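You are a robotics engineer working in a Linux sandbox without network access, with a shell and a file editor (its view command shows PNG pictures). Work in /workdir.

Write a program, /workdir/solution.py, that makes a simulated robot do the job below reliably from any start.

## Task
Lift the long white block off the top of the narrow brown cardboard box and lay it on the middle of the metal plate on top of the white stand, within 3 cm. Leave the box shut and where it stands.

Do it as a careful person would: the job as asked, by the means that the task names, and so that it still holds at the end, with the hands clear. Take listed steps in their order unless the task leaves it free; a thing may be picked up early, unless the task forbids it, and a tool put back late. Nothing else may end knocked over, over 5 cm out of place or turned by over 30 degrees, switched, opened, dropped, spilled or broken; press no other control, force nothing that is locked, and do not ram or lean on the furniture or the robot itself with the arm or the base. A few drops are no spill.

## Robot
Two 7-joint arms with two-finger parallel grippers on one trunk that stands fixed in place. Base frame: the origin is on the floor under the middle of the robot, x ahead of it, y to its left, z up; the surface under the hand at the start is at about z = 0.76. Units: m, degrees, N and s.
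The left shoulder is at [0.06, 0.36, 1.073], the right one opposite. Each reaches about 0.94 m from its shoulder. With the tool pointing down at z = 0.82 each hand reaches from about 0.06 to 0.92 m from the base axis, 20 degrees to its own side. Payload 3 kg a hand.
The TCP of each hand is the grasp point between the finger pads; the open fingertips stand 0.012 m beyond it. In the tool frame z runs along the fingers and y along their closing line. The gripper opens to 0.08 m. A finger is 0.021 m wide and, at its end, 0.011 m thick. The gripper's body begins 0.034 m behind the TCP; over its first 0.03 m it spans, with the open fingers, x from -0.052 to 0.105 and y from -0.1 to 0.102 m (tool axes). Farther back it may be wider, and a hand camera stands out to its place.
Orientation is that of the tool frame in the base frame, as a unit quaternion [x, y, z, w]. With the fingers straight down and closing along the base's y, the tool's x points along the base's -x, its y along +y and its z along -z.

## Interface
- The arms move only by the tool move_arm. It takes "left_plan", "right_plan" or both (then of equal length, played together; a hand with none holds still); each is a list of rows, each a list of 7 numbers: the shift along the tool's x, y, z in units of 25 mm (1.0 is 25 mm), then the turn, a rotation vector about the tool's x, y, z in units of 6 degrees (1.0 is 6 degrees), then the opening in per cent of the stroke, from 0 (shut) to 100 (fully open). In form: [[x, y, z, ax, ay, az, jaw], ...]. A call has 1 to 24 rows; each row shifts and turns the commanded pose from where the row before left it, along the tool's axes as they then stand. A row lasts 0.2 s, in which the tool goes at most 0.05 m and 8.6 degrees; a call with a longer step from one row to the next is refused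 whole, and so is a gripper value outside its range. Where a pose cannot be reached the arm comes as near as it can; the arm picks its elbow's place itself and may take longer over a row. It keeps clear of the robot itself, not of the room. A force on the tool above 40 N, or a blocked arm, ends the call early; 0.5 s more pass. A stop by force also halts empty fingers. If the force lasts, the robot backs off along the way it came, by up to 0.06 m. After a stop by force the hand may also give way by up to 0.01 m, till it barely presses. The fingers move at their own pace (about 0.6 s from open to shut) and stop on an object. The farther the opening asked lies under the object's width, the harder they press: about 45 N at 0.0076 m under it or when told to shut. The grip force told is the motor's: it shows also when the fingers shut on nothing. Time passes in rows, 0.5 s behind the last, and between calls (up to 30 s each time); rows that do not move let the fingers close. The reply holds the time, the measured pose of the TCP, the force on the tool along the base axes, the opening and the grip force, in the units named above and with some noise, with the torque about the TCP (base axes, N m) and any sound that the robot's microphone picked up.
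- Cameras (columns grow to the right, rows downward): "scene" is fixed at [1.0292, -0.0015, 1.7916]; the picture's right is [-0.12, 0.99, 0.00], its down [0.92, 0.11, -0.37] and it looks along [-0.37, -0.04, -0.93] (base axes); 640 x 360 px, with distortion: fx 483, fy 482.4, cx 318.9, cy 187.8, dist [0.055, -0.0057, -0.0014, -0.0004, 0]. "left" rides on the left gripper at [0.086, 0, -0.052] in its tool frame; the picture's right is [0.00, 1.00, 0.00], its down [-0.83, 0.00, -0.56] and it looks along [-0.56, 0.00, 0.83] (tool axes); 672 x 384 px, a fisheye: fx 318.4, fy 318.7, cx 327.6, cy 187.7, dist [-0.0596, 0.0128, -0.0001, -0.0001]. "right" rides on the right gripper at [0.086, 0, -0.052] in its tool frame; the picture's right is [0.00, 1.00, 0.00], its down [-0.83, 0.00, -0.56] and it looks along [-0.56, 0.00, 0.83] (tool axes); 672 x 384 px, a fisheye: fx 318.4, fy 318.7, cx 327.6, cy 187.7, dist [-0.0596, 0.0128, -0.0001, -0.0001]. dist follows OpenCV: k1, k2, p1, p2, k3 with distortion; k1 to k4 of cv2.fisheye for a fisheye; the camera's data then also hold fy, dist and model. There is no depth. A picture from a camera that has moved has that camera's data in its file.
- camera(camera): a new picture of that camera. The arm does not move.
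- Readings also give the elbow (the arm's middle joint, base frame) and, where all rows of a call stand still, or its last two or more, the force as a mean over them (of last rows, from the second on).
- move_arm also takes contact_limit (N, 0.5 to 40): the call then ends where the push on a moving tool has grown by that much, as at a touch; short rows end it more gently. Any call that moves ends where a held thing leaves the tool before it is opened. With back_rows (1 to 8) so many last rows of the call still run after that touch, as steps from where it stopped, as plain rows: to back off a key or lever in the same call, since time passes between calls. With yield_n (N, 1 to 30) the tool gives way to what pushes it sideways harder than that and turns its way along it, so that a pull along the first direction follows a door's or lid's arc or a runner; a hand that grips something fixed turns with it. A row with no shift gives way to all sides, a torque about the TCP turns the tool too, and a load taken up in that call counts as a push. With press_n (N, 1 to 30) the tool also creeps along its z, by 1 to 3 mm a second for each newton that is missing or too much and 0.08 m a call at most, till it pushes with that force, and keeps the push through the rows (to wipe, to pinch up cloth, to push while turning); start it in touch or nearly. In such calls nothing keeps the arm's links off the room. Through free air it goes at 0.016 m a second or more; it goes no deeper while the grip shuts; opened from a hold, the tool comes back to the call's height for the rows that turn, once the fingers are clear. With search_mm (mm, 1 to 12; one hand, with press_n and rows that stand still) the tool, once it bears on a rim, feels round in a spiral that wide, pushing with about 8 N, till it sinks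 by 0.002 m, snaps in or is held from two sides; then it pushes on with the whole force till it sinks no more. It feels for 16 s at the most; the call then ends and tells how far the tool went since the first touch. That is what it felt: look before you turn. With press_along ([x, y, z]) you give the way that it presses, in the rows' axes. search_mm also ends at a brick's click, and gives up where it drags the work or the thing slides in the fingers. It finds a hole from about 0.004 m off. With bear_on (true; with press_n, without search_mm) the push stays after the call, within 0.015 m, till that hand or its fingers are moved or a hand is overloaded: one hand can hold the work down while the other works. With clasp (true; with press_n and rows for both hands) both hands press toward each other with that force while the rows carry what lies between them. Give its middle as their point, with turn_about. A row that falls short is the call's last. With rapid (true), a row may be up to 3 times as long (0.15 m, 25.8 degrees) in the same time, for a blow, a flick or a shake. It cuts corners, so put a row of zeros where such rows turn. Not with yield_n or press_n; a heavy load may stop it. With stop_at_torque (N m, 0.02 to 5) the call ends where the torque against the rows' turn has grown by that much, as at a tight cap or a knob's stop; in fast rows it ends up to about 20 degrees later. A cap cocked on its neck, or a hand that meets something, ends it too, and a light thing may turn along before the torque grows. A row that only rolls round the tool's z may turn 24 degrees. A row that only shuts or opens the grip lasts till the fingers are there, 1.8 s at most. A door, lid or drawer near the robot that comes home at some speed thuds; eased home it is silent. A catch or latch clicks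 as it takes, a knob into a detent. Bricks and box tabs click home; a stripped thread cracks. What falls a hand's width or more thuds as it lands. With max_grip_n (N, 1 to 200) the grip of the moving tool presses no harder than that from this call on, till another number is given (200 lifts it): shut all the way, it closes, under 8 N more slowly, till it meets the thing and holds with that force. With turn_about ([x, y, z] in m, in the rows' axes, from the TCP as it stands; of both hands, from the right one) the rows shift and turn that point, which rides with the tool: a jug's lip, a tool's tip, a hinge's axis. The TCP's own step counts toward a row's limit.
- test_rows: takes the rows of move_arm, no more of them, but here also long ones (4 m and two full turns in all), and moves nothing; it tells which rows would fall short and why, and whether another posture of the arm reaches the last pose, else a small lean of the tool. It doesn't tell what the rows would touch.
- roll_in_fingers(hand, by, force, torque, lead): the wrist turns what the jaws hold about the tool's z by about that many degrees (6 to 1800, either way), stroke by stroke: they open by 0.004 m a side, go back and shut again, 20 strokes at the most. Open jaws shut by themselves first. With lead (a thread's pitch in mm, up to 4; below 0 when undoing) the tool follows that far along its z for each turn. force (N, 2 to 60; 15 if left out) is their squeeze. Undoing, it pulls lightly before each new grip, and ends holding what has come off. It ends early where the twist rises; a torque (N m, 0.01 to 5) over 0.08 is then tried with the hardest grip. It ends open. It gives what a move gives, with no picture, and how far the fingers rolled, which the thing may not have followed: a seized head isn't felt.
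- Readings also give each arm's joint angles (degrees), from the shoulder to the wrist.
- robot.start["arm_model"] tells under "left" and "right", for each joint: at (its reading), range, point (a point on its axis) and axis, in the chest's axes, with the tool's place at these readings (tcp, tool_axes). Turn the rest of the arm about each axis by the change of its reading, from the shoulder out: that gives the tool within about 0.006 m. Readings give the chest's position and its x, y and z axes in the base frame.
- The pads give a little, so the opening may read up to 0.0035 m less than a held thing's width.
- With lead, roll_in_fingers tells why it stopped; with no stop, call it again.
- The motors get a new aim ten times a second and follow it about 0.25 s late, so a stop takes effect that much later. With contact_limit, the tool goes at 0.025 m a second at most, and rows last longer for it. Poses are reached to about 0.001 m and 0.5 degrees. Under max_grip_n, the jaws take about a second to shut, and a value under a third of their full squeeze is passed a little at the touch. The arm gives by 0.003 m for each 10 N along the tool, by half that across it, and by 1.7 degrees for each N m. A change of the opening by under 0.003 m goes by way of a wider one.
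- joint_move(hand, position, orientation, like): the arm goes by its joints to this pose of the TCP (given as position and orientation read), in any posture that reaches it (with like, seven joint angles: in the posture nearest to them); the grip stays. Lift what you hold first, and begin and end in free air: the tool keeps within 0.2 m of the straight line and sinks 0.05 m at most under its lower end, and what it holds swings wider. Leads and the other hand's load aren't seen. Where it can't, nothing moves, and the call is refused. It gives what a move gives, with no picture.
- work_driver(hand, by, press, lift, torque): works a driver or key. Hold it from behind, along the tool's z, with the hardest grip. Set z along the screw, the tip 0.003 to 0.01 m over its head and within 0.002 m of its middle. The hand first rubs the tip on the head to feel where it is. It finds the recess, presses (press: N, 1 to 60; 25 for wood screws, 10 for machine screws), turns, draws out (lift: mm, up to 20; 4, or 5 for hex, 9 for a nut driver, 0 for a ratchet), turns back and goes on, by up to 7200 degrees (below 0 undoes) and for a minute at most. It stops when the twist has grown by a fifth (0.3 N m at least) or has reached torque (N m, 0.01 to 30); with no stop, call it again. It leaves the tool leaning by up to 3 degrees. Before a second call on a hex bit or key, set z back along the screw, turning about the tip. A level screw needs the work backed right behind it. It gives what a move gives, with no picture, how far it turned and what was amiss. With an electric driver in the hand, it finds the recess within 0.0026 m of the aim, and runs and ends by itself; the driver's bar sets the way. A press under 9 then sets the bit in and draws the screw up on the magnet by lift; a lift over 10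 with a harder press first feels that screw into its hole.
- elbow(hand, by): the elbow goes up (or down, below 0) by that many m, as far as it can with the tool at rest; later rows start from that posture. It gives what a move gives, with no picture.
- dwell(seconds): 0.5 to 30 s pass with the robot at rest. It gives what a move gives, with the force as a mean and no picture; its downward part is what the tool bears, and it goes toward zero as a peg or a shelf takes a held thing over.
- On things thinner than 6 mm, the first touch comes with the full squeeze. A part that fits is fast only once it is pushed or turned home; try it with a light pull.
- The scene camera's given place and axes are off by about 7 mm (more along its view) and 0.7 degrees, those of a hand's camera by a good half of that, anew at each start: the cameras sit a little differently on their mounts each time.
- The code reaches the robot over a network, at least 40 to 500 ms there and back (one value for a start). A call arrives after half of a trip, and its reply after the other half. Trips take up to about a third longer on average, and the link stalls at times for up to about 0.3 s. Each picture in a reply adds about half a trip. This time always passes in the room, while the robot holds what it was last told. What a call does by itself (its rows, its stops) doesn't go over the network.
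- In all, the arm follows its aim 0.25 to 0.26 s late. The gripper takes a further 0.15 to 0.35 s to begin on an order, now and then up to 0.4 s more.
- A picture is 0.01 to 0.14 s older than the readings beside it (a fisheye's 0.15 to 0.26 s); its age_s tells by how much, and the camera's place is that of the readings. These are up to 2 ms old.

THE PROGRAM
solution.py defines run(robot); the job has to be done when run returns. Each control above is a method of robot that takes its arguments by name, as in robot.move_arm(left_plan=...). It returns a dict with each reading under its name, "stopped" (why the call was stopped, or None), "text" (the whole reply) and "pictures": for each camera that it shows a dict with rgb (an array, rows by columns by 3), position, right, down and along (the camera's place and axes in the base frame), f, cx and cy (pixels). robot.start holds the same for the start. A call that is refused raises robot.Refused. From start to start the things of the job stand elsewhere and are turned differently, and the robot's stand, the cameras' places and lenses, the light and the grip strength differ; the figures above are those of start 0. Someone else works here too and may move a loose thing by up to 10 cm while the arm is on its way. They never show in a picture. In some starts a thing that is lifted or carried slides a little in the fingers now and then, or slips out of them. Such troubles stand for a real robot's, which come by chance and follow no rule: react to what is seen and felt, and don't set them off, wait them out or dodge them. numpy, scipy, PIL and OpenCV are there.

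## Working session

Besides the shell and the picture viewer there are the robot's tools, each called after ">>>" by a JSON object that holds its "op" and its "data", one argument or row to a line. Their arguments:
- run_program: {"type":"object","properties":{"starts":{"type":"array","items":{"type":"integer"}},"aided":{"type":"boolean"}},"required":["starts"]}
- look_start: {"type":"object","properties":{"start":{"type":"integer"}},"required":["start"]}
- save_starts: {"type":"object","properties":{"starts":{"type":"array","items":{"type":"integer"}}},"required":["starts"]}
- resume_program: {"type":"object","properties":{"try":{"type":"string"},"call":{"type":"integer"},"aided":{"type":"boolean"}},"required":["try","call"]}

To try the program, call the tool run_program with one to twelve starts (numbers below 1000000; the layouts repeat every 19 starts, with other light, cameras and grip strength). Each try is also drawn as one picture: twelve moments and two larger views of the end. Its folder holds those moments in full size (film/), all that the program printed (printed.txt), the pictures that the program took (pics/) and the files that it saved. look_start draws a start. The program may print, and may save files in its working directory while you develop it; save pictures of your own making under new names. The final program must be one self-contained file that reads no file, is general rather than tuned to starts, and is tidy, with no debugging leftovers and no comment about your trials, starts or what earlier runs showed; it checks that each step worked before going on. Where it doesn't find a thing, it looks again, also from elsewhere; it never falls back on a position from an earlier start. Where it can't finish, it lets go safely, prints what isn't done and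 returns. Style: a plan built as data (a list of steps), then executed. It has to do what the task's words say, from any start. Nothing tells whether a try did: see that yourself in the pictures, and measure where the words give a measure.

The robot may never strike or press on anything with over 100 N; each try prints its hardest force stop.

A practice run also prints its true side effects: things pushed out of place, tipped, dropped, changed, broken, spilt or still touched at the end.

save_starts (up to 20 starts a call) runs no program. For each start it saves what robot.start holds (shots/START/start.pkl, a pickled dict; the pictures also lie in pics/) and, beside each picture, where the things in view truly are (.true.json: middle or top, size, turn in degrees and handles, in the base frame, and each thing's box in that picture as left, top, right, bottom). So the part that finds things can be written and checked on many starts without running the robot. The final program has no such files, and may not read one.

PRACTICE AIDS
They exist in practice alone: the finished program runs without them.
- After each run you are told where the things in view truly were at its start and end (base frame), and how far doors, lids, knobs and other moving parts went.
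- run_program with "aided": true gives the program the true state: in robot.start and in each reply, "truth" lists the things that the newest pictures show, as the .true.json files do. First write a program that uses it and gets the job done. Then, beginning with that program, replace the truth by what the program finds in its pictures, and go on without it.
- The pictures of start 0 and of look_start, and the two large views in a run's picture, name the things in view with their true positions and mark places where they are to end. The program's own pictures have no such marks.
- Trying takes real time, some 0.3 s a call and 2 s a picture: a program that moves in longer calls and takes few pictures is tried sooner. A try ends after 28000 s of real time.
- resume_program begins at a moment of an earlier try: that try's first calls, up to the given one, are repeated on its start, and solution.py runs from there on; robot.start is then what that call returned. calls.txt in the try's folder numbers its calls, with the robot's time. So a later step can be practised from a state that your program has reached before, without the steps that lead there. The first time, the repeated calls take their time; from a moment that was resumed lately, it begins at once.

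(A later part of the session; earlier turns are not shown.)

>>> {"op": "run_program", "data": {
  "starts": [3,7,6,15,11,13],
  "aided": true
}}

```text
start 3: the program ran to its end; ended at 264 s after 124 calls; force stops 0; side effects: none; picture: runs/038_start3/film.png
truly, at the start (base frame, m): white block middle [0.711, 0.048, 0.883]; mounting plate top [0.95, -0.14, 0.928], turned -90.0 degrees; yellow sticky flag middle [0.649, -0.169, 0.779], turned 178.0 degrees; cardboard box lid middle [0.711, 0.054, 0.874], turned to -0.0 degrees (shut 0.0, open 150.0); yellow sticky flag middle [0.585, -0.152, 0.777], turned 85.0 degrees; black board middle [0.684, -0.177, 0.768], turned -92.0 degrees; yellow sticky flag middle [0.624, -0.418, 0.76], turned 138.0 degrees; small screwdriver middle [0.663, -0.494, 0.767], turned -53.0 degrees; flat usb plug middle [0.566, 0.356, 0.764], turned -5.0 degrees; driver bit middle [0.729, -0.499, 0.763], turned -88.0 degrees
truly, at the end (base frame, m): white block middle [0.944, -0.136, 0.936]; mounting plate top [0.95, -0.14, 0.928], turned -90.0 degrees; yellow sticky flag middle [0.585, -0.152, 0.777], turned 85.0 degrees; yellow sticky flag middle [0.649, -0.169, 0.779], turned 178.0 degrees; black board middle [0.684, -0.177, 0.768], turned -92.0 degrees; cardboard box lid middle [0.711, 0.055, 0.874], turned to -0.0 degrees (shut 0.0, open 150.0); yellow sticky flag middle [0.624, -0.418, 0.76], turned 138.0 degrees
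truly, parts that move: cardboard box lid turns from 0 (shut) to 150 (open) degrees: -0 at the start, -0 to -0 on the way, -0 at the end; self test button slides from 0 (shut) to 2 (open) mm: -0 at the start, -0 to -0 on the way, -0 at the end; home button slides from 0 (shut) to 2 (open) mm: -0 at the start, -0 to -0 on the way, -0 at the end; clear button slides from 0 (shut) to 2 (open) mm: -0 at the start, -0 to -0 on the way, -0 at the end; control box power switch turns from -9 (shut) to 9 (open) degrees: 9 at the start, 9 to 9 on the way, 9 at the end; jog button slides from 0 (shut) to 3 (open) mm: -0 at the start, -0 to -0 on the way, -0 at the end; red stop knob slides from 0 (shut) to 7 (open) mm: 0 at the start, 0 to 0 on the way, 0 at the end
Could not carry the block: test release L3.
Could not lay the block on the plate: this arm has only brought it back to the box.
The block lies 0.5 cm from the plate's middle.
Done.

start 7: the program ran to its end; ended at 367 s after 185 calls; force stops 0; side effects: none; picture: runs/038_start7/film.png
truly, at the start (base frame, m): white block middle [0.706, 0.034, 0.883]; mounting plate top [0.9, -0.14, 0.928], turned -90.0 degrees; cardboard box lid middle [0.661, 0.055, 0.874], turned to -0.0 degrees (shut 0.0, open 150.0); yellow sticky flag middle [0.599, -0.169, 0.779], turned 178.0 degrees; yellow sticky flag middle [0.535, -0.152, 0.777], turned 85.0 degrees; black board middle [0.634, -0.177, 0.768], turned -92.0 degrees; cardboard box middle [0.657, 0.055, 0.816], turned -93.0 degrees; usb lead middle [0.666, 0.204, 0.764]; yellow sticky flag middle [0.574, -0.418, 0.76], turned 138.0 degrees; data plug middle [0.612, 0.355, 0.764], turned 30.0 degrees; red stop knob middle [0.742, 0.47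, 0.819], slid to 0.0 (shut 0.0, open 0.007); data lead middle [0.767, 0.142, 0.766]; jog button middle [0.68, 0.47, 0.803], slid to -0.0 (shut 0.0, open 0.003); small screwdriver middle [0.613, -0.494, 0.767], turned -53.0 degrees; flat usb plug middle [0.516, 0.356, 0.764], turned -5.0 degrees
truly, at the end (base frame, m): white block middle [0.897, -0.139, 0.936]; mounting plate top [0.9, -0.14, 0.928], turned -90.0 degrees; yellow sticky flag middle [0.599, -0.169, 0.779], turned 178.0 degrees; yellow sticky flag middle [0.535, -0.152, 0.777], turned 85.0 degrees; black board middle [0.634, -0.177, 0.768], turned -92.0 degrees; cardboard box lid middle [0.661, 0.055, 0.874], turned to -0.0 degrees (shut 0.0, open 150.0); yellow sticky flag middle [0.574, -0.418, 0.76], turned 138.0 degrees; control box power switch middle [0.802, -0.187, 0.796], turned to 9.0 degrees (shut -9.0, open 9.0); clear button middle [0.802, -0.162, 0.796], slid to -0.0 (shut 0.0, open 0.002); home button middle [0.802, -0.14, 0.797], slid to -0.0 (shut 0.0, open 0.002); self test button middle [0.802, -0.116, 0.798], slid to -0.0 (shut 0.0, open 0.002)
truly, parts that move: cardboard box lid turns from 0 (shut) to 150 (open) degrees: -0 at the start, -0 to -0 on the way, -0 at the end; red stop knob slides from 0 (shut) to 7 (open) mm: 0 at the start, 0 to 0 on the way, 0 at the end; jog button slides from 0 (shut) to 3 (open) mm: -0 at the start, -0 to -0 on the way, -0 at the end; control box power switch turns from -9 (shut) to 9 (open) degrees: 9 at the start, 9 to 9 on the way, 9 at the end; self test button slides from 0 (shut) to 2 (open) mm: -0 at the start, -0 to -0 on the way, -0 at the end; home button slides from 0 (shut) to 2 (open) mm: -0 at the start, -0 to -0 on the way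, -0 at the end; clear button slides from 0 (shut) to 2 (open) mm: -0 at the start, -0 to -0 on the way, -0 at the end; index disc turns from 0 (shut) to 360 (open) degrees: 130 at the start, 130 to 130 on the way, 130 at the end
Could not carry the block: test release L3.
Could not get over the block: the hand can't get at the block where it lies.
Could not get over the block: the hand can't get at the block where it lies.
Could not lay the block on the plate: this arm has only brought it back to the box.
The block lies 0.1 cm from the plate's middle.
Done.

start 6: the program ran to its end; ended at 209 s after 118 calls; force stops 0; side effects: none; picture: runs/038_start6/film.png
truly, at the start (base frame, m): white block middle [0.657, 0.023, 0.883]; mounting plate top [0.9, -0.19, 0.928], turned -90.0 degrees; cardboard box lid middle [0.661, 0.005, 0.874], turned to -0.0 degrees (shut 0.0, open 150.0); yellow sticky flag middle [0.599, -0.219, 0.779], turned 178.0 degrees; black board middle [0.634, -0.227, 0.768], turned -92.0 degrees; yellow sticky flag middle [0.535, -0.202, 0.777], turned 85.0 degrees; flat usb plug middle [0.516, 0.306, 0.764], turned -5.0 degrees; yellow sticky flag middle [0.574, -0.468, 0.76], turned 138.0 degrees; data plug middle [0.612, 0.305, 0.764], turned 30.0 degrees; cardboard box middle [0.657, 0.005, 0.816], turned -93.0 degrees; small screwdriver middle [0.613, -0.544, 0.767], turned -53.0 degrees; usb lead middle [0.666, 0.154, 0.764]; driver bit middle [0.679, -0.549, 0.763], turned -88.0 degrees; sticky note pad middle [0.66, -0.589, 0.769], turned -70.0 degrees; jog button middle [0.68, 0.42, 0.803], slid to -0.0 (shut 0.0, open 0.003); yellow jar lid middle [0.761, -0.644, 0.844], turned -90.0 degrees
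truly, at the end (base frame, m): white block middle [0.895, -0.19, 0.936]; mounting plate top [0.9, -0.19, 0.928], turned -90.0 degrees; yellow sticky flag middle [0.599, -0.219, 0.779], turned 178.0 degrees; yellow sticky flag middle [0.535, -0.202, 0.777], turned 85.0 degrees; cardboard box lid middle [0.661, 0.005, 0.874], turned to -0.0 degrees (shut 0.0, open 150.0); black board middle [0.634, -0.227, 0.768], turned -92.0 degrees; control box power switch middle [0.802, -0.237, 0.796], turned to 9.0 degrees (shut -9.0, open 9.0); clear button middle [0.802, -0.212, 0.796], slid to -0.0 (shut 0.0, open 0.002); home button middle [0.802, -0.19, 0.797], slid to -0.0 (shut 0.0, open 0.002); cardboard box middle [0.657, 0.005, 0.816], turned -93.0 degrees; self test button middle [0.802, -0.166, 0.798], slid to -0.0 (shut 0.0, open 0.002)
truly, parts that move: cardboard box lid turns from 0 (shut) to 150 (open) degrees: -0 at the start, -0 to -0 on the way, -0 at the end; jog button slides from 0 (shut) to 3 (open) mm: -0 at the start, -0 to -0 on the way, -0 at the end; self test button slides from 0 (shut) to 2 (open) mm: -0 at the start, -0 to -0 on the way, -0 at the end; home button slides from 0 (shut) to 2 (open) mm: -0 at the start, -0 to -0 on the way, -0 at the end; clear button slides from 0 (shut) to 2 (open) mm: -0 at the start, -0 to -0 on the way, -0 at the end; control box power switch turns from -9 (shut) to 9 (open) degrees: 9 at the start, 9 to 9 on the way, 9 at the end; red stop knob slides from 0 (shut) to 7 (open) mm: 0 at the start, 0 to 0 on the way, 0 at the end
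Could not carry the block: test release L6.
Could not lay the block on the plate: this arm has only brought it back to the box.
The block lies 0.2 cm from the plate's middle.
Done.

start 15: the program ran to its end; ended at 423 s after 214 calls; force stops 0; side effects: none; picture: runs/038_start15/film.png
truly, at the start (base frame, m): white block middle [0.717, 0.059, 0.883]; mounting plate top [0.95, -0.14, 0.928], turned -90.0 degrees; cardboard box lid middle [0.711, 0.055, 0.874], turned to -0.0 degrees (shut 0.0, open 150.0); yellow sticky flag middle [0.585, -0.152, 0.777], turned 85.0 degrees; yellow sticky flag middle [0.649, -0.169, 0.779], turned 178.0 degrees; black board middle [0.684, -0.176, 0.768], turned -92.0 degrees; cardboard box middle [0.707, 0.055, 0.816], turned -93.0 degrees; usb lead middle [0.716, 0.204, 0.764]; data plug middle [0.662, 0.356, 0.764], turned 30.0 degrees
truly, at the end (base frame, m): white block middle [0.948, -0.14, 0.936]; mounting plate top [0.95, -0.14, 0.928], turned -90.0 degrees; yellow sticky flag middle [0.585, -0.152, 0.777], turned 85.0 degrees; yellow sticky flag middle [0.649, -0.169, 0.779], turned 178.0 degrees; black board middle [0.684, -0.176, 0.768], turned -92.0 degrees; cardboard box lid middle [0.711, 0.055, 0.874], turned to -0.0 degrees (shut 0.0, open 150.0); yellow sticky flag middle [0.624, -0.418, 0.76], turned 138.0 degrees
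truly, parts that move: cardboard box lid turns from 0 (shut) to 150 (open) degrees: -0 at the start, -0 to -0 on the way, -0 at the end; self test button slides from 0 (shut) to 2 (open) mm: -0 at the start, -0 to -0 on the way, -0 at the end; home button slides from 0 (shut) to 2 (open) mm: -0 at the start, -0 to -0 on the way, -0 at the end; clear button slides from 0 (shut) to 2 (open) mm: -0 at the start, -0 to -0 on the way, -0 at the end; control box power switch turns from -9 (shut) to 9 (open) degrees: 9 at the start, 9 to 9 on the way, 9 at the end; jog button slides from 0 (shut) to 3 (open) mm: -0 at the start, -0 to -0 on the way, -0 at the end; red stop knob slides from 0 (shut) to 7 (open) mm: 0 at the start, 0 to 0 on the way, 0 at the end
Could not carry the block: test release L25.
Could not make room to grip it: the fingertips did not land on the block.
Could not make room to grip it: the fingertips did not land on the block.
Could not lift the block: stopped in row 8 (left hand): the held thing left the tool; the commanded pose is now the measured one.
Could not lay the block on the plate: this arm has only brought it back to the box.
The block lies 0.3 cm from the plate's middle.
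Done.

start 11: the program ran to its end; ended at 221 s after 118 calls; force stops 0; side effects: none; picture: runs/038_start11/film.png
truly, at the start (base frame, m): white block middle [0.634, 0.188, 0.883]; mounting plate top [0.9, 0.01, 0.928], turned -90.0 degrees; cardboard box lid middle [0.661, 0.205, 0.874], turned to -0.0 degrees (shut 0.0, open 150.0); cardboard box middle [0.657, 0.205, 0.816], turned -93.0 degrees; yellow sticky flag middle [0.574, -0.268, 0.76], turned 138.0 degrees; flat usb plug middle [0.516, 0.506, 0.764], turned -5.0 degrees; yellow sticky flag middle [0.535, -0.002, 0.777], turned 85.0 degrees; yellow sticky flag middle [0.599, -0.019, 0.779], turned 178.0 degrees; usb lead middle [0.666, 0.354, 0.764]
truly, at the end (base frame, m): white block middle [0.897, 0.01, 0.94]; mounting plate top [0.9, 0.01, 0.928], turned -90.0 degrees; cardboard box lid middle [0.661, 0.205, 0.874], turned to -0.0 degrees (shut 0.0, open 150.0); cardboard box middle [0.657, 0.205, 0.816], turned -93.0 degrees; usb lead middle [0.666, 0.354, 0.764]; data lead middle [0.767, 0.293, 0.766]; yellow sticky flag middle [0.535, -0.002, 0.777], turned 85.0 degrees; eraser middle [0.5, -0.47, 0.766], turned -110.0 degrees
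truly, parts that move: cardboard box lid turns from 0 (shut) to 150 (open) degrees: -0 at the start, -0 to -0 on the way, -0 at the end; self test button slides from 0 (shut) to 2 (open) mm: -0 at the start, -0 to -0 on the way, -0 at the end; home button slides from 0 (shut) to 2 (open) mm: -0 at the start, -0 to -0 on the way, -0 at the end; clear button slides from 0 (shut) to 2 (open) mm: -0 at the start, -0 to -0 on the way, -0 at the end; control box power switch turns from -9 (shut) to 9 (open) degrees: 9 at the start, 9 to 9 on the way, 9 at the end; jog button slides from 0 (shut) to 3 (open) mm: -0 at the start, -0 to -0 on the way, -0 at the end; red stop knob slides from 0 (shut) to 7 (open) mm: 0 at the start, 0 to 0 on the way, 0 at the end
Could not carry the block: test release L5.
Could not get over the block: the hand can't get at the block where it lies.
The block lies 0.1 cm from the plate's middle.
Done.

start 13: the program ran to its end; ended at 328 s after 146 calls; force stops 0; side effects: none; picture: runs/038_start13/film.png
truly, at the start (base frame, m): white block middle [0.649, 0.174, 0.883]; mounting plate top [0.9, -0.04, 0.928], turned -90.0 degrees; cardboard box lid middle [0.661, 0.155, 0.874], turned to -0.0 degrees (shut 0.0, open 150.0); yellow sticky flag middle [0.599, -0.069, 0.779], turned 178.0 degrees; yellow sticky flag middle [0.535, -0.052, 0.777], turned 85.0 degrees; black board middle [0.634, -0.077, 0.768], turned -92.0 degrees; flat usb plug middle [0.516, 0.456, 0.764], turned -5.0 degrees; cardboard box middle [0.657, 0.155, 0.816], turned -93.0 degrees; yellow sticky flag middle [0.574, -0.318, 0.76], turned 138.0 degrees; usb lead middle [0.666, 0.304, 0.764]; data plug middle [0.612, 0.455, 0.764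], turned 30.0 degrees; small screwdriver middle [0.613, -0.394, 0.767], turned -53.0 degrees
truly, at the end (base frame, m): white block middle [0.892, -0.038, 0.936]; mounting plate top [0.9, -0.04, 0.928], turned -90.0 degrees; yellow sticky flag middle [0.574, -0.318, 0.76], turned 138.0 degrees; yellow sticky flag middle [0.599, -0.069, 0.779], turned 178.0 degrees; small screwdriver middle [0.613, -0.394, 0.767], turned -53.0 degrees; yellow sticky flag middle [0.535, -0.052, 0.777], turned 85.0 degrees; black board middle [0.634, -0.077, 0.768], turned -92.0 degrees; driver bit middle [0.679, -0.399, 0.763], turned -88.0 degrees; yellow jar lid middle [0.761, -0.494, 0.844], turned -90.0 degrees; sticky note pad middle [0.66, -0.439, 0.769], turned -70.0 degrees; flat usb plug middle [0.516, 0.456, 0.764], turned -5.0 degrees
truly, parts that move: cardboard box lid turns from 0 (shut) to 150 (open) degrees: -0 at the start, -0 to -0 on the way, -0 at the end; self test button slides from 0 (shut) to 2 (open) mm: -0 at the start, -0 to -0 on the way, -0 at the end; home button slides from 0 (shut) to 2 (open) mm: -0 at the start, -0 to -0 on the way, -0 at the end; clear button slides from 0 (shut) to 2 (open) mm: -0 at the start, -0 to -0 on the way, -0 at the end; control box power switch turns from -9 (shut) to 9 (open) degrees: 9 at the start, 9 to 9 on the way, 9 at the end; jog button slides from 0 (shut) to 3 (open) mm: -0 at the start, -0 to -0 on the way, -0 at the end; red stop knob slides from 0 (shut) to 7 (open) mm: 0 at the start, 0 to 0 on the way, 0 at the end
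Could not carry the block: test release L12.
Could not reach the block: the fingers found nothing for the block to lie on.
Could not lay the block on the plate: this arm has only brought it back to the box.
The block lies 0.5 cm from the plate's middle.
Done.
```

```bash
cd /workdir; awk '/INJECT/{f=1} f' runs/038_start13/log.txt | cut -c1-230 | head -75
```

```text
INJECT L12 [0.6477 0.203  0.9736]
   mv 36.9 r [0.6484, 0.2031, 0.9753] 0.0185 14.7  [([0.649, 0.203, 0.966], 0.977)]
   mv 38.2 r [0.6484, 0.203, 0.9753] 0.0484 0.1  [([0.641, 0.237, 0.775], 0.789)]
   mv 41.4 r [0.6485, 0.2038, 0.9752] 0.0 32.2  [([0.637, 0.227, 0.768], 0.776)]
find the block
   dwell {'seconds': 0.5} [([0.637, 0.227, 0.768], 0.776)]
   mv 44.0 r [0.6486, 0.2038, 0.9752] 0.054 0.1  [([0.637, 0.227, 0.768], 0.776)]
   camera {'camera': 'scene'} [([0.637, 0.227, 0.768], 0.776)]
   mv 45.6 r [0.6484, 0.203, 1.0048] 0.054 0.1  [([0.637, 0.227, 0.768], 0.776)]
   mv 47.9 r [0.6109, 0.169, 1.0892] 0.054 0.1  [([0.637, 0.227, 0.768], 0.776)]
   camera {'camera': 'right'} [([0.637, 0.227, 0.768], 0.776)]
  -> Seen(middle=array([0.6335, 0.2287, 0.78  ]), heading=-21.0, size=(0.117, 0.024), score=0.41566067934036255) 
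measure the block
   mv 56.2 r [0.6014, 0.1928, 1.02] 0.054 0.1  [([0.637, 0.227, 0.768], 0.776)]
   camera {'camera': 'right'} [([0.637, 0.227, 0.768], 0.776)]
   mv 65.3 r [0.6071, 0.1415, 1.122] 0.054 0.2  [([0.637, 0.227, 0.768], 0.776)]
   camera {'camera': 'right'} [([0.637, 0.227, 0.768], 0.776)]
  -> Seen(middle=array([0.6327, 0.2291, 0.78  ]), heading=-21.0, size=(0.117, 0.024), score=0.4061773419380188) Seen(middle=array([0.6545, 0.1537, 0.8811]), heading=-3.0, size=(0.196, 0.071), score=0.614290177822113)
choose a hand for it
   mv 69.3 r [0.5603, -0.2395, 1.1478] 0.054 0.1  [([0.637, 0.227, 0.768], 0.776)]
   mv 71.4 r [0.4175, -0.4609, 1.2022] 0.054 0.1  [([0.637, 0.227, 0.768], 0.776)]
   mv 77.0 l [0.5484, 0.2568, 1.1538] 0.08 0.0  [([0.637, 0.227, 0.768], 0.776)]
   mv 78.1 l [0.5603, 0.2411, 1.1491] 0.08 0.1  [([0.637, 0.227, 0.768], 0.776)]
   mv 80.4 l [0.5835, 0.2387, 1.0187] 0.08 0.0  [([0.637, 0.227, 0.768], 0.776)]
   camera {'camera': 'left'} [([0.637, 0.227, 0.768], 0.776)]
   mv 89.5 l [0.598, 0.1888, 1.1177] 0.08 0.0  [([0.637, 0.227, 0.768], 0.776)]
   camera {'camera': 'left'} [([0.637, 0.227, 0.768], 0.776)]
make room to grip it
   mv 92.5 l [0.5609, 0.2423, 1.1519] 0.08 0.1  [([0.637, 0.227, 0.768], 0.776)]
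   mv 98.0 l [0.5603, 0.2392, 1.151] 0.08 0.0  [([0.637, 0.227, 0.768], 0.776)]
   mv 102.1 l [0.56, 0.2386, 1.1516] 0.08 0.0  [([0.637, 0.227, 0.768], 0.776)]
   mv 107.0 l [0.5601, 0.2386, 1.1515] 0.0001 0.0  [([0.637, 0.227, 0.768], 0.776)]
   mv 110.1 l [0.6198, 0.2312, 1.0059] 0.0001 0.1  [([0.637, 0.227, 0.768], 0.776)]
   mv 118.4 l [0.6216, 0.2298, 0.8379] 0.0001 0.0  [([0.637, 0.227, 0.768], 0.776)]
   mv 123.9 l [0.6223, 0.2316, 0.7919] 0.0001 0.1  [([0.637, 0.227, 0.768], 0.776)]
   mv 125.4 l [0.6225, 0.2316, 0.7901] 0.0001 0.1 stopped in row 3 (left hand): the force on the tool changed by as much as w [([0.637, 0.227, 0.768], 0.776)]
   mv 131.2 l [0.503, 0.2699, 0.7894] 0.0001 0.1  [([0.518, 0.265, 0.768], 0.776)]
   mv 133.1 l [0.5037, 0.2684, 1.0086] 0.0001 0.0  [([0.517, 0.265, 0.768], 0.776)]
   mv 134.8 l [0.5038, 0.2685, 1.0084] 0.0547 0.0  [([0.517, 0.265, 0.768], 0.776)]
   mv 137.1 l [0.5587, 0.2391, 1.1485] 0.0547 0.1  [([0.517, 0.265, 0.768], 0.776)]
   mv 142.6 l [0.5595, 0.2407, 1.1495] 0.0547 0.0  [([0.517, 0.265, 0.768], 0.776)]
   mv 146.3 l [0.5593, 0.2409, 1.1479] 0.0547 0.0  [([0.517, 0.265, 0.768], 0.776)]
   camera {'camera': 'scene'} [([0.517, 0.265, 0.768], 0.776)]
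   mv 149.1 l [0.4553, 0.2774, 1.0883] 0.0547 0.1  [([0.517, 0.265, 0.768], 0.776)]
   camera {'camera': 'left'} [([0.517, 0.265, 0.768], 0.776)]
   mv 155.5 l [0.4656, 0.2723, 1.0176] 0.0547 0.2  [([0.517, 0.265, 0.768], 0.776)]
   camera {'camera': 'left'} [([0.517, 0.265, 0.768], 0.776)]
   mv 163.6 l [0.598, 0.1903, 1.1209] 0.0547 0.0  [([0.517, 0.265, 0.768], 0.776)]
   camera {'camera': 'left'} [([0.517, 0.265, 0.768], 0.776)]
get over the block
   mv 166.6 l [0.4916, 0.2705, 1.0068] 0.0547 0.1  [([0.517, 0.265, 0.768], 0.776)]
   mv 173.6 l [0.4883, 0.2677, 0.851] 0.0547 0.1  [([0.517, 0.265, 0.768], 0.776)]
   camera {'camera': 'left'} [([0.517, 0.265, 0.768], 0.776)]
  -> Seen(middle=array([0.5241, 0.2566, 0.797 ]), heading=-21.0, size=(0.117, 0.024), score=0.5129310488700867) Seen(middle=array([0.6544, 0.1517, 0.8811]), heading=-3.0, size=(0.196, 0.071), score=0.6170810461044312)
reach the block
   test left hand would fall short: row 4 (row 4: joint 6 at its end (1 is at the shoulder); short by 0.008 m and 0.0 degrees; another posture of the arm reaches the last pose)
   mv 181.0 l [0.5143, 0.2613, 0.8523] 0.0547 0.0  [([0.517, 0.265, 0.768], 0.776)]
   mv 186.3 l [0.5144, 0.262, 0.8084] 0.0547 0.0  [([0.517, 0.265, 0.768], 0.776)]
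   mv 188.4 l [0.5163, 0.2626, 0.7982] 0.0547 0.0  [([0.517, 0.265, 0.768], 0.776)]
  !! Setback('the fingers found nothing for the block to lie on')
find the block
   camera {'camera': 'scene'} [([0.517, 0.265, 0.768], 0.776)]
   mv 191.4 l [0.5179, 0.262, 1.0071] 0.0547 0.0  [([0.517, 0.265, 0.768], 0.776)]
   mv 192.7 l [0.4747, 0.267, 1.0867] 0.0547 0.1  [([0.517, 0.265, 0.768], 0.776)]
   camera {'camera': 'left'} [([0.517, 0.265, 0.768], 0.776)]
  -> Seen(middle=array([0.516 , 0.2598, 0.797 ]), heading=-21.0, size=(0.117, 0.024), score=0.6681878566741943) Seen(middle=array([0.6544, 0.1517, 0.8811]), heading=-3.0, size=(0.196, 0.071), score=0.6170810461044312)
measure the block
   mv 200.8 l [0.4657, 0.2725, 1.0182] 0.0547 0.2  [([0.517, 0.265, 0.768], 0.776)]
   camera {'camera': 'left'} [([0.517, 0.265, 0.768], 0.776)]
   mv 210.9 l [0.5974, 0.19, 1.1204] 0.0547 0.0  [([0.517, 0.265, 0.768], 0.776)]
   camera {'camera': 'left'} [([0.517, 0.265, 0.768], 0.776)]
  -> Seen(middle=array([0.5128, 0.261 , 0.78  ]), heading=-21.0, size=(0.117, 0.024), score=0.5445289611816406) Seen(middle=array([0.6544, 0.1517, 0.8811]), heading=-3.0, size=(0.196, 0.071), score=0.6210561990737915)
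choose a hand for it
make room to grip it
get over the block
```

```bash
cd /workdir; awk '/INJECT/{f=1} f' runs/038_start15/log.txt | grep -v "^   mv.*  \[\]$" | cut -c1-260 | head -90
```

```text
INJECT L25 [0.7034 0.1158 0.9743]
   mv 36.6 r [0.704, 0.1159, 0.974] 0.0178 15.6  [([0.718, 0.115, 0.965], 0.976)]
   mv 38.1 r [0.7042, 0.1158, 0.9741] 0.0481 0.0  [([0.716, 0.116, 0.768], 0.776)]
   mv 40.9 r [0.7042, 0.1158, 0.9741] 0.0001 0.1  [([0.716, 0.116, 0.768], 0.776)]
find the block
   dwell {'seconds': 0.5} [([0.716, 0.116, 0.768], 0.776)]
   mv 43.8 r [0.7042, 0.1158, 0.9741] 0.0546 0.0  [([0.716, 0.116, 0.768], 0.776)]
   camera {'camera': 'scene'} [([0.716, 0.116, 0.768], 0.776)]
   mv 45.4 r [0.7042, 0.1162, 1.0072] 0.0546 0.2  [([0.716, 0.116, 0.768], 0.776)]
   mv 47.4 r [0.6627, 0.0868, 1.0889] 0.0546 0.0  [([0.716, 0.116, 0.768], 0.776)]
   camera {'camera': 'right'} [([0.716, 0.116, 0.768], 0.776)]
  -> Seen(middle=array([0.7157, 0.1184, 0.7835]), heading=3.3027477264404297, size=(0.117, 0.024764943790765298), score=16) 
measure the block
   mv 49.3 r [0.6751, 0.0898, 1.0159] 0.0546 0.2  [([0.716, 0.116, 0.768], 0.776)]
   camera {'camera': 'right'} [([0.716, 0.116, 0.768], 0.776)]
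   mv 51.3 r [0.6721, 0.0321, 1.1214] 0.0546 0.1  [([0.716, 0.116, 0.768], 0.776)]
   camera {'camera': 'right'} [([0.716, 0.116, 0.768], 0.776)]
  -> Seen(middle=array([0.7152, 0.1181, 0.7816]), heading=2.9088664054870605, size=(0.117, 0.024951286745472846), score=15) Seen(middle=array([0.7049, 0.0569, 0.8755]), heading=-3.0, size=(0.196, 0.071), score=0.5925096273422241)
choose a hand for it
   mv 55.0 r [0.5597, -0.2399, 1.1483] 0.0546 0.0  [([0.716, 0.116, 0.768], 0.776)]
   mv 57.1 r [0.4199, -0.4581, 1.2006] 0.0546 0.0  [([0.716, 0.116, 0.768], 0.776)]
   mv 62.6 l [0.5506, 0.2584, 1.1538] 0.0798 0.1  [([0.716, 0.116, 0.768], 0.776)]
   mv 63.8 l [0.5603, 0.2409, 1.1499] 0.0798 0.0  [([0.716, 0.116, 0.768], 0.776)]
   mv 66.3 l [0.6699, 0.1349, 1.0192] 0.0798 0.1  [([0.716, 0.116, 0.768], 0.776)]
   camera {'camera': 'left'} [([0.716, 0.116, 0.768], 0.776)]
   mv 68.4 l [0.6675, 0.0819, 1.1173] 0.0798 0.0  [([0.716, 0.116, 0.768], 0.776)]
   camera {'camera': 'left'} [([0.716, 0.116, 0.768], 0.776)]
make room to grip it
   mv 71.7 l [0.5603, 0.2384, 1.1516] 0.0798 0.1  [([0.716, 0.116, 0.768], 0.776)]
   mv 77.2 l [0.5615, 0.2402, 1.1511] 0.0798 0.0  [([0.716, 0.116, 0.768], 0.776)]
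   mv 81.5 l [0.5626, 0.2395, 1.1507] 0.0798 0.2  [([0.716, 0.116, 0.768], 0.776)]
   mv 85.7 l [0.5626, 0.2395, 1.1507] 0.0001 22.6  [([0.716, 0.116, 0.768], 0.776)]
   mv 88.1 l [0.6996, 0.1225, 1.0063] 0.0001 22.6  [([0.716, 0.116, 0.768], 0.776)]
   mv 95.7 l [0.7027, 0.1193, 0.8363] 0.0001 22.5  [([0.716, 0.116, 0.768], 0.776)]
   mv 101.2 l [0.7031, 0.1208, 0.7901] 0.0001 22.7  [([0.716, 0.116, 0.768], 0.776)]
   mv 102.3 l [0.7033, 0.1207, 0.7885] 0.0001 21.9  [([0.716, 0.116, 0.768], 0.776)]
  !! Setback('the fingertips did not land on the block')
choose an arm
   dwell {'seconds': 0.5} [([0.716, 0.116, 0.768], 0.776)]
   mv 105.9 l [0.7032, 0.1209, 0.7904] 0.0542 0.1  [([0.716, 0.116, 0.768], 0.776)]
   mv 108.0 l [0.7044, 0.1225, 1.0035] 0.0545 0.0  [([0.716, 0.116, 0.768], 0.776)]
   mv 110.3 l [0.5586, 0.2414, 1.1474] 0.0545 0.0  [([0.716, 0.116, 0.768], 0.776)]
   mv 115.8 l [0.4736, 0.3735, 1.1816] 0.0545 0.0  [([0.716, 0.116, 0.768], 0.776)]
   mv 119.5 l [0.4217, 0.4587, 1.2003] 0.0545 0.0  [([0.716, 0.116, 0.768], 0.776)]
   mv 121.7 r [0.5597, -0.2439, 1.1494] 0.0546 0.0  [([0.716, 0.116, 0.768], 0.776)]
measure the plate
   mv 124.4 r [0.8828, -0.1537, 1.069] 0.0546 0.0  [([0.716, 0.116, 0.768], 0.776)]
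   camera {'camera': 'right'} [([0.716, 0.116, 0.768], 0.776)]
  -> Seen(middle=array([ 0.9454, -0.1393,  0.9236]), heading=-0.3881921607143655, size=(0.18, 0.18), score=9.330462363047083)
find the block
   camera {'camera': 'scene'} [([0.716, 0.116, 0.768], 0.776)]
  -> Seen(middle=array([0.7074, 0.1195, 0.7621]), heading=0.26984310150146484, size=(0.117, 0.020700886180370703), score=6) Seen(middle=array([0.7128, 0.0545, 0.8755]), heading=-3.0, size=(0.196, 0.071), score=0.5991814136505127)
measure the block
   mv 128.0 r [0.6694, 0.0902, 1.0141] 0.0546 0.0  [([0.716, 0.116, 0.768], 0.776)]
   camera {'camera': 'right'} [([0.716, 0.116, 0.768], 0.776)]
   mv 130.1 r [0.6736, 0.0331, 1.1174] 0.0546 0.0  [([0.716, 0.116, 0.768], 0.776)]
   camera {'camera': 'right'} [([0.716, 0.116, 0.768], 0.776)]
  -> Seen(middle=array([0.7138, 0.1183, 0.7816]), heading=3.097024440765381, size=(0.117, 0.02489204812115214), score=15) Seen(middle=array([0.7049, 0.0569, 0.8755]), heading=-3.0, size=(0.196, 0.071), score=0.5933976173400879)
choose a hand for it
   mv 133.5 r [0.559, -0.2396, 1.1494] 0.0546 0.0  [([0.716, 0.116, 0.768], 0.776)]
   mv 136.4 r [0.4225, -0.4567, 1.2035] 0.0546 0.2  [([0.716, 0.116, 0.768], 0.776)]
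   mv 138.5 l [0.558, 0.2392, 1.1508] 0.0545 0.1  [([0.716, 0.116, 0.768], 0.776)]
   mv 141.3 l [0.6677, 0.1352, 1.0149] 0.0545 0.1  [([0.716, 0.116, 0.768], 0.776)]
   camera {'camera': 'left'} [([0.716, 0.116, 0.768], 0.776)]
   mv 143.2 l [0.6682, 0.0824, 1.1189] 0.0545 0.0  [([0.716, 0.116, 0.768], 0.776)]
   camera {'camera': 'left'} [([0.716, 0.116, 0.768], 0.776)]
make room to grip it
   mv 146.0 l [0.5617, 0.2383, 1.1512] 0.0545 0.1  [([0.716, 0.116, 0.768], 0.776)]
   mv 151.6 l [0.5611, 0.2407, 1.1496] 0.0545 0.1  [([0.716, 0.116, 0.768], 0.776)]
   mv 155.9 l [0.5594, 0.2415, 1.1491] 0.0545 0.0  [([0.716, 0.116, 0.768], 0.776)]
   mv 159.2 l [0.5593, 0.2415, 1.1491] 0.0 24.9  [([0.716, 0.116, 0.768], 0.776)]
   mv 161.7 l [0.7006, 0.1218, 1.0051] 0.0 24.9  [([0.716, 0.116, 0.768], 0.776)]
   mv 169.2 l [0.7035, 0.1181, 0.8365] 0.0 25.1  [([0.716, 0.116, 0.768], 0.776)]
   mv 174.8 l [0.7035, 0.1192, 0.791] 0.0 25.1  [([0.716, 0.117, 0.768], 0.776)]
   mv 175.9 l [0.7039, 0.1191, 0.7885] 0.0 25.2  [([0.716, 0.117, 0.768], 0.776)]
  !! Setback('the fingertips did not land on the block')
choose an arm
   dwell {'seconds': 0.5} [([0.716, 0.117, 0.768], 0.776)]
   mv 179.7 l [0.7038, 0.1197, 0.7904] 0.0541 0.0  [([0.716, 0.117, 0.768], 0.776)]
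   mv 181.6 l [0.7053, 0.12, 1.0007] 0.054 0.1  [([0.716, 0.117, 0.768], 0.776)]
   mv 183.9 l [0.56, 0.2398, 1.1523] 0.054 0.1  [([0.716, 0.117, 0.768], 0.776)]
   mv 189.4 l [0.4727, 0.3757, 1.1805] 0.054 0.0  [([0.716, 0.117, 0.768], 0.776)]
   mv 193.2 l [0.4187, 0.4602, 1.1994] 0.054 0.1  [([0.716, 0.117, 0.768], 0.776)]
   mv 196.1 r [0.5578, -0.2459, 1.1525] 0.0546 0.1  [([0.716, 0.117, 0.768], 0.776)]
measure the plate
   mv 199.0 r [0.8809, -0.1553, 1.064] 0.0546 0.2  [([0.716, 0.117, 0.768], 0.776)]
   camera {'camera': 'right'} [([0.716, 0.117, 0.768], 0.776)]
  -> Seen(middle=array([ 0.945 , -0.1393,  0.9272]), heading=-0.13512200617744352, size=(0.18, 0.18), score=9.234848039891897)
find the block
   camera {'camera': 'scene'} [([0.716, 0.117, 0.768], 0.776)]
```

```bash
cd /workdir; awk '/INJECT/{f=1} f' runs/038_start7/log.txt | grep -v "camera {" | cut -c1-200 | sed -n 18,110p; echo; awk '/INJECT/{f=1} f' runs/038_start11/log.txt | grep -v "camera {" | cut -c1-200 | sed -n 12,50p
```

```text
   mv 61.8 l [0.5496, 0.2563, 1.154] 0.0798 0.0  [([0.71, 0.182, 0.774], 0.784)]
   mv 62.8 l [0.5607, 0.2398, 1.1498] 0.0798 0.0  [([0.71, 0.182, 0.774], 0.784)]
   mv 65.1 l [0.6628, 0.2016, 1.0176] 0.0798 0.2  [([0.71, 0.182, 0.774], 0.784)]
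   mv 68.0 l [0.6621, 0.0594, 1.1198] 0.0798 0.0  [([0.71, 0.182, 0.774], 0.784)]
make room to grip it
   test left hand would fall short: row 6, 7, 8, 9, 10 (row 6: the arm is stretched; short by 0.018 m and 23.0 degrees; another posture of the arm reaches the last pose)
   test left hand would fall short: row 6, 7, 8, 9, 10 (row 6: the arm is stretched; short by 0.023 m and 28.0 degrees; another posture of the arm reaches the last pose)
   test left hand would fall short: row 6, 7, 8, 9, 10 (row 6: the arm is stretched; short by 0.025 m and 30.0 degrees; another posture of the arm reaches the last pose)
   mv 71.7 l [0.56, 0.241, 1.1508] 0.0798 0.0  [([0.71, 0.182, 0.774], 0.784)]
   mv 78.0 l [0.5611, 0.2411, 1.1506] 0.0798 0.0  [([0.71, 0.182, 0.774], 0.784)]
   mv 82.2 l [0.5608, 0.2408, 1.1505] 0.0798 0.2  [([0.71, 0.182, 0.774], 0.784)]
   mv 86.2 l [0.5606, 0.2406, 1.1508] 0.0 21.1  [([0.71, 0.182, 0.774], 0.784)]
   mv 88.5 l [0.691, 0.1768, 1.0088] 0.0 21.2  [([0.71, 0.182, 0.774], 0.784)]
   mv 96.2 l [0.6913, 0.1788, 0.8307] 0.0 20.9  [([0.71, 0.182, 0.774], 0.784)]
   mv 101.2 l [0.6914, 0.179, 0.7941] 0.0 20.7 stopped in row 22 (left hand): the force on the tool changed by as much as  [([0.71, 0.182, 0.773], 0.784)]
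   mv 109.3 l [0.5042, 0.1752, 0.7934] 0.0 21.5  [([0.67, 0.174, 0.773], 0.783)]
   mv 111.2 l [0.5048, 0.1744, 1.0074] 0.0 21.2  [([0.67, 0.174, 0.773], 0.783)]
   mv 112.7 l [0.5048, 0.1744, 1.0073] 0.0546 0.0  [([0.67, 0.174, 0.773], 0.783)]
   mv 115.0 l [0.5598, 0.2402, 1.1505] 0.0546 0.1  [([0.67, 0.174, 0.773], 0.783)]
   mv 120.5 l [0.5594, 0.2398, 1.1508] 0.0546 0.1  [([0.67, 0.174, 0.773], 0.783)]
   mv 124.2 l [0.5594, 0.2394, 1.1503] 0.0546 0.0  [([0.67, 0.174, 0.773], 0.783)]
   mv 126.9 l [0.6108, 0.1916, 1.0168] 0.0546 0.1  [([0.67, 0.174, 0.773], 0.783)]
   mv 129.1 l [0.6653, 0.0604, 1.1207] 0.0546 0.1  [([0.67, 0.174, 0.773], 0.783)]
get over the block
  !! Setback("the hand can't get at the block where it lies")
  -> Seen(middle=array([0.6696, 0.1771, 0.7893]), heading=17.501420974731445, size=(0.117, 0.02441022372311479), score=15) Seen(middle=array([0.6563, 0.0573, 0.8784]), heading=-3.0, size=(0.196, 0.071
find the block
   mv 132.1 l [0.6201, 0.1911, 1.0879] 0.0546 0.0  [([0.67, 0.174, 0.773], 0.783)]
  -> Seen(middle=array([0.6701, 0.1778, 0.791 ]), heading=17.50581932067871, size=(0.117, 0.024639762983298154), score=17) Seen(middle=array([0.6563, 0.0573, 0.8784]), heading=-3.0, size=(0.196, 0.071
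measure the block
   mv 133.7 l [0.6227, 0.1921, 1.0181] 0.0546 0.1  [([0.67, 0.174, 0.773], 0.783)]
   mv 135.9 l [0.6616, 0.0601, 1.1195] 0.0546 0.1  [([0.67, 0.174, 0.773], 0.783)]
  -> Seen(middle=array([0.669 , 0.1766, 0.7923]), heading=17.4577693939209, size=(0.117, 0.02471864209155427), score=15) Seen(middle=array([0.6563, 0.0573, 0.8784]), heading=-3.0, size=(0.196, 0.071),
choose a hand for it
make room to grip it
   mv 138.8 l [0.5602, 0.2409, 1.1493] 0.0546 0.0  [([0.67, 0.174, 0.773], 0.783)]
   mv 144.3 l [0.561, 0.2413, 1.1494] 0.0546 0.1  [([0.67, 0.174, 0.773], 0.783)]
   mv 148.6 l [0.5607, 0.2408, 1.1491] 0.0546 0.1  [([0.67, 0.174, 0.773], 0.783)]
   mv 151.8 l [0.561, 0.2411, 1.1491] 0.0 14.3  [([0.67, 0.174, 0.773], 0.783)]
   mv 154.1 l [0.6503, 0.172, 1.0082] 0.0 14.1  [([0.67, 0.174, 0.773], 0.783)]
   mv 161.8 l [0.6488, 0.173, 0.8337] 0.0 14.3  [([0.67, 0.174, 0.773], 0.783)]
   mv 167.4 l [0.6489, 0.1754, 0.791] 0.0 13.7 stopped in row 24 (left hand): the force on the tool changed by as much as  [([0.67, 0.175, 0.772], 0.785)]
   mv 173.8 l [0.5043, 0.1758, 0.7905] 0.0 14.3  [([0.589, 0.166, 0.77], 0.781)]
   mv 175.7 l [0.5042, 0.176, 1.0089] 0.0 14.2  [([0.589, 0.166, 0.77], 0.781)]
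   mv 177.2 l [0.5042, 0.1759, 1.0088] 0.0539 0.0  [([0.589, 0.166, 0.77], 0.781)]
   mv 179.6 l [0.5624, 0.2389, 1.1496] 0.0539 0.0  [([0.589, 0.166, 0.77], 0.781)]
   mv 185.1 l [0.5605, 0.2398, 1.1488] 0.0539 0.1  [([0.589, 0.166, 0.77], 0.781)]
   mv 188.7 l [0.559, 0.2408, 1.1493] 0.0539 0.0  [([0.589, 0.166, 0.77], 0.781)]
   mv 191.5 l [0.5374, 0.1749, 1.0179] 0.0539 0.1  [([0.589, 0.166, 0.77], 0.781)]
   mv 193.7 l [0.6637, 0.0612, 1.1211] 0.0539 0.0  [([0.589, 0.166, 0.77], 0.781)]
get over the block
  !! Setback("the hand can't get at the block where it lies")
  -> Seen(middle=array([0.5882, 0.1666, 0.791 ]), heading=23.82002067565918, size=(0.117, 0.02553757633179216), score=19) Seen(middle=array([0.6563, 0.0573, 0.8784]), heading=-3.0, size=(0.196, 0.071)
find the block
   mv 197.1 l [0.5419, 0.1827, 1.0869] 0.0539 0.0  [([0.589, 0.166, 0.77], 0.781)]
  -> Seen(middle=array([0.588 , 0.169 , 0.7899]), heading=24.230236053466797, size=(0.117, 0.025080913854189653), score=21) Seen(middle=array([0.6563, 0.0573, 0.8784]), heading=-3.0, size=(0.196, 0.07
measure the block
   mv 198.7 l [0.5402, 0.1865, 1.0179] 0.0539 0.0  [([0.589, 0.166, 0.77], 0.781)]
   mv 201.1 l [0.6631, 0.0612, 1.1192] 0.0539 0.1  [([0.589, 0.166, 0.77], 0.781)]
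  -> Seen(middle=array([0.5881, 0.1685, 0.7865]), heading=25.07178497314453, size=(0.117, 0.025928723412930454), score=21) Seen(middle=array([0.6563, 0.0573, 0.8784]), heading=-3.0, size=(0.196, 0.071
choose a hand for it
make room to grip it
   mv 204.3 l [0.5592, 0.2409, 1.1497] 0.0539 0.0  [([0.589, 0.166, 0.77], 0.781)]
   mv 209.7 l [0.5598, 0.2399, 1.1503] 0.0539 0.0  [([0.589, 0.166, 0.77], 0.781)]
   mv 214.0 l [0.5601, 0.2403, 1.1505] 0.0539 0.0  [([0.589, 0.166, 0.77], 0.781)]
   mv 217.1 l [0.5601, 0.2401, 1.1504] 0.0001 22.3  [([0.589, 0.166, 0.77], 0.781)]
   mv 219.4 l [0.5701, 0.1612, 1.0089] 0.0001 22.4  [([0.589, 0.166, 0.77], 0.781)]
   mv 227.3 l [0.5699, 0.1628, 0.8264] 0.0001 22.6  [([0.589, 0.166, 0.77], 0.781)]
   mv 232.3 l [0.5701, 0.1637, 0.7896] 0.0001 21.8 stopped in row 22 (left hand): the force on the tool changed by as much as  [([0.589, 0.166, 0.769], 0.781)]
   mv 235.6 l [0.5044, 0.1767, 0.7901] 0.0001 22.0  [([0.526, 0.181, 0.771], 0.783)]
   mv 237.5 l [0.5041, 0.1772, 1.0079] 0.0001 22.3  [([0.532, 0.182, 0.77], 0.781)]
   mv 238.8 l [0.5042, 0.1772, 1.0077] 0.0546 0.0  [([0.532, 0.182, 0.77], 0.781)]
   mv 241.2 l [0.5603, 0.2401, 1.1502] 0.0546 0.1  [([0.532, 0.182, 0.77], 0.781)]
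   mv 246.7 l [0.5606, 0.2397, 1.1498] 0.0546 0.1  [([0.532, 0.182, 0.77], 0.781)]
   mv 250.4 l [0.5598, 0.2394, 1.1495] 0.0546 0.1  [([0.532, 0.182, 0.77], 0.781)]
   mv 253.2 l [0.4798, 0.196, 1.0184] 0.0546 0.0  [([0.532, 0.182, 0.77], 0.781)]
   mv 255.8 l [0.663, 0.0602, 1.1197] 0.0546 0.0  [([0.532, 0.182, 0.77], 0.781)]
get over the block
   mv 262.5 l [0.5891, 0.1559, 1.0455] 0.0546 0.0  [([0.532, 0.182, 0.77], 0.781)]
   mv 265.6 l [0.5519, 0.2039, 1.0072] 0.0546 0.0  [([0.532, 0.182, 0.77], 0.781)]
   mv 272.9 l [0.5526, 0.2028, 0.8406] 0.0546 0.0  [([0.532, 0.182, 0.77], 0.781)]
  -> Seen(middle=array([0.5344, 0.1818, 0.7824]), heading=41.43518829345703, size=(0.117, 0.025023071738604703), score=15) Seen(middle=array([0.6563, 0.0573, 0.8784]), heading=-3.0, size=(0.196, 0.071
reach the block
   mv 274.2 l [0.5435, 0.1892, 0.8417] 0.0546 0.2  [([0.532, 0.182, 0.77], 0.781)]
   mv 279.7 l [0.5431, 0.19, 0.7923] 0.0546 0.0  [([0.532, 0.182, 0.77], 0.781)]
   mv 282.5 l [0.5428, 0.1897, 0.7759] 0.0546 0.1 stopped in row 10 (left hand): the force on the tool changed by as much as  [([0.532, 0.182, 0.77], 0.781)]
   mv 283.4 l [0.5433, 0.1889, 0.7774] 0.0546 0.0  [([0.532, 0.182, 0.77], 0.781)]
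grip the block
   mv 286.0 l [0.5431, 0.1894, 0.7772] 0.0195 15.3  [([0.533, 0.181, 0.77], 0.781)]
lift the block
   mv 288.7 l [0.5424, 0.191, 0.976] 0.0194 15.3  [([0.532, 0.182, 0.969], 0.98)]
  -> held [0.01   0.0008] sag 0.0061 zerr 0.001744650390863689
carry the block

   mv 46.5 l [0.5765, 0.2924, 1.0183] 0.0538 0.1  [([0.625, 0.282, 0.772], 0.785)]
   mv 48.5 l [0.5865, 0.2078, 1.1202] 0.0538 0.0  [([0.625, 0.282, 0.772], 0.785)]
  -> Seen(middle=array([0.6258, 0.2876, 0.7769]), heading=172.75138092041016, size=(0.117, 0.014782680877982273), score=22) Seen(middle=array([0.6561, 0.21  , 0.8674]), heading=-3.0, size=(0.196, 0.07
choose a hand for it
make room to grip it
   mv 51.7 l [0.5595, 0.2393, 1.1495] 0.0538 0.1  [([0.625, 0.282, 0.772], 0.785)]
   mv 57.1 l [0.5602, 0.2403, 1.1497] 0.0538 0.0  [([0.625, 0.282, 0.772], 0.785)]
   mv 61.2 l [0.5607, 0.2398, 1.15] 0.0538 0.1  [([0.625, 0.282, 0.772], 0.785)]
   mv 64.9 l [0.5598, 0.2399, 1.1497] 0.0 24.6  [([0.625, 0.282, 0.772], 0.785)]
   mv 67.3 l [0.6051, 0.2921, 1.0097] 0.0 24.8  [([0.625, 0.282, 0.772], 0.785)]
   mv 75.2 l [0.6056, 0.293, 0.8283] 0.0 24.9  [([0.625, 0.282, 0.772], 0.785)]
   mv 79.3 l [0.6054, 0.2925, 0.7992] 0.0 25.1 stopped in row 17 (left hand): the force on the tool changed by as much as  [([0.625, 0.282, 0.772], 0.785)]
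   mv 84.3 l [0.5039, 0.328, 0.7979] 0.0 24.8  [([0.583, 0.284, 0.772], 0.785)]
   mv 86.1 l [0.5028, 0.3286, 1.0088] 0.0 25.5  [([0.583, 0.284, 0.772], 0.785)]
   mv 87.6 l [0.5028, 0.3287, 1.0084] 0.0542 0.0  [([0.583, 0.284, 0.772], 0.785)]
   mv 90.0 l [0.5601, 0.2411, 1.1518] 0.0542 0.1  [([0.583, 0.284, 0.772], 0.785)]
   mv 95.6 l [0.5617, 0.2406, 1.1511] 0.0542 0.0  [([0.583, 0.284, 0.772], 0.785)]
   mv 99.2 l [0.5609, 0.2402, 1.1506] 0.0542 0.1  [([0.583, 0.284, 0.772], 0.785)]
   mv 101.6 l [0.4527, 0.3296, 1.0876] 0.0542 0.1  [([0.583, 0.284, 0.772], 0.785)]
   mv 103.4 l [0.5315, 0.3, 1.0185] 0.0542 0.1  [([0.583, 0.284, 0.772], 0.785)]
   mv 105.4 l [0.5871, 0.2048, 1.1208] 0.0542 0.0  [([0.583, 0.284, 0.772], 0.785)]
get over the block
  !! Setback("the hand can't get at the block where it lies")
  -> Seen(middle=array([0.5844, 0.2891, 0.7818]), heading=175.5953140258789, size=(0.117, 0.016051543859094207), score=24) Seen(middle=array([0.6561, 0.21  , 0.8674]), heading=-3.0, size=(0.196, 0.071
find the block
   mv 108.5 l [0.5328, 0.2943, 1.0871] 0.0542 0.1  [([0.583, 0.284, 0.772], 0.785)]
  -> Seen(middle=array([0.5831, 0.2908, 0.7831]), heading=175.6634750366211, size=(0.117, 0.01608407279475019), score=22) Seen(middle=array([0.6561, 0.21  , 0.8674]), heading=-3.0, size=(0.196, 0.071)
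measure the block
   mv 110.0 l [0.5327, 0.2999, 1.0193] 0.0542 0.0  [([0.583, 0.284, 0.772], 0.785)]
   mv 112.2 l [0.5914, 0.206, 1.1194] 0.0542 0.0  [([0.583, 0.284, 0.772], 0.785)]
  -> Seen(middle=array([0.5836, 0.2899, 0.7802]), heading=175.58436584472656, size=(0.117, 0.01625303003907996), score=24) Seen(middle=array([0.6542, 0.2121, 0.8674]), heading=-3.0, size=(0.196, 0.071
choose a hand for it
make room to grip it
   mv 115.2 l [0.5573, 0.2418, 1.1495] 0.0542 0.0  [([0.583, 0.284, 0.772], 0.785)]
   mv 120.7 l [0.5587, 0.2398, 1.1501] 0.0542 0.1  [([0.583, 0.284, 0.772], 0.785)]
   mv 124.8 l [0.5611, 0.2389, 1.1511] 0.0542 0.1  [([0.583, 0.284, 0.772], 0.785)]
   mv 128.7 l [0.5612, 0.2388, 1.1502] 0.0 19.9  [([0.583, 0.284, 0.772], 0.785)]
   mv 130.9 l [0.5642, 0.2925, 1.0091] 0.0 19.8  [([0.583, 0.284, 0.772], 0.785)]
   mv 138.6 l [0.5628, 0.2943, 0.8302] 0.0 19.9  [([0.583, 0.284, 0.772], 0.785)]
```

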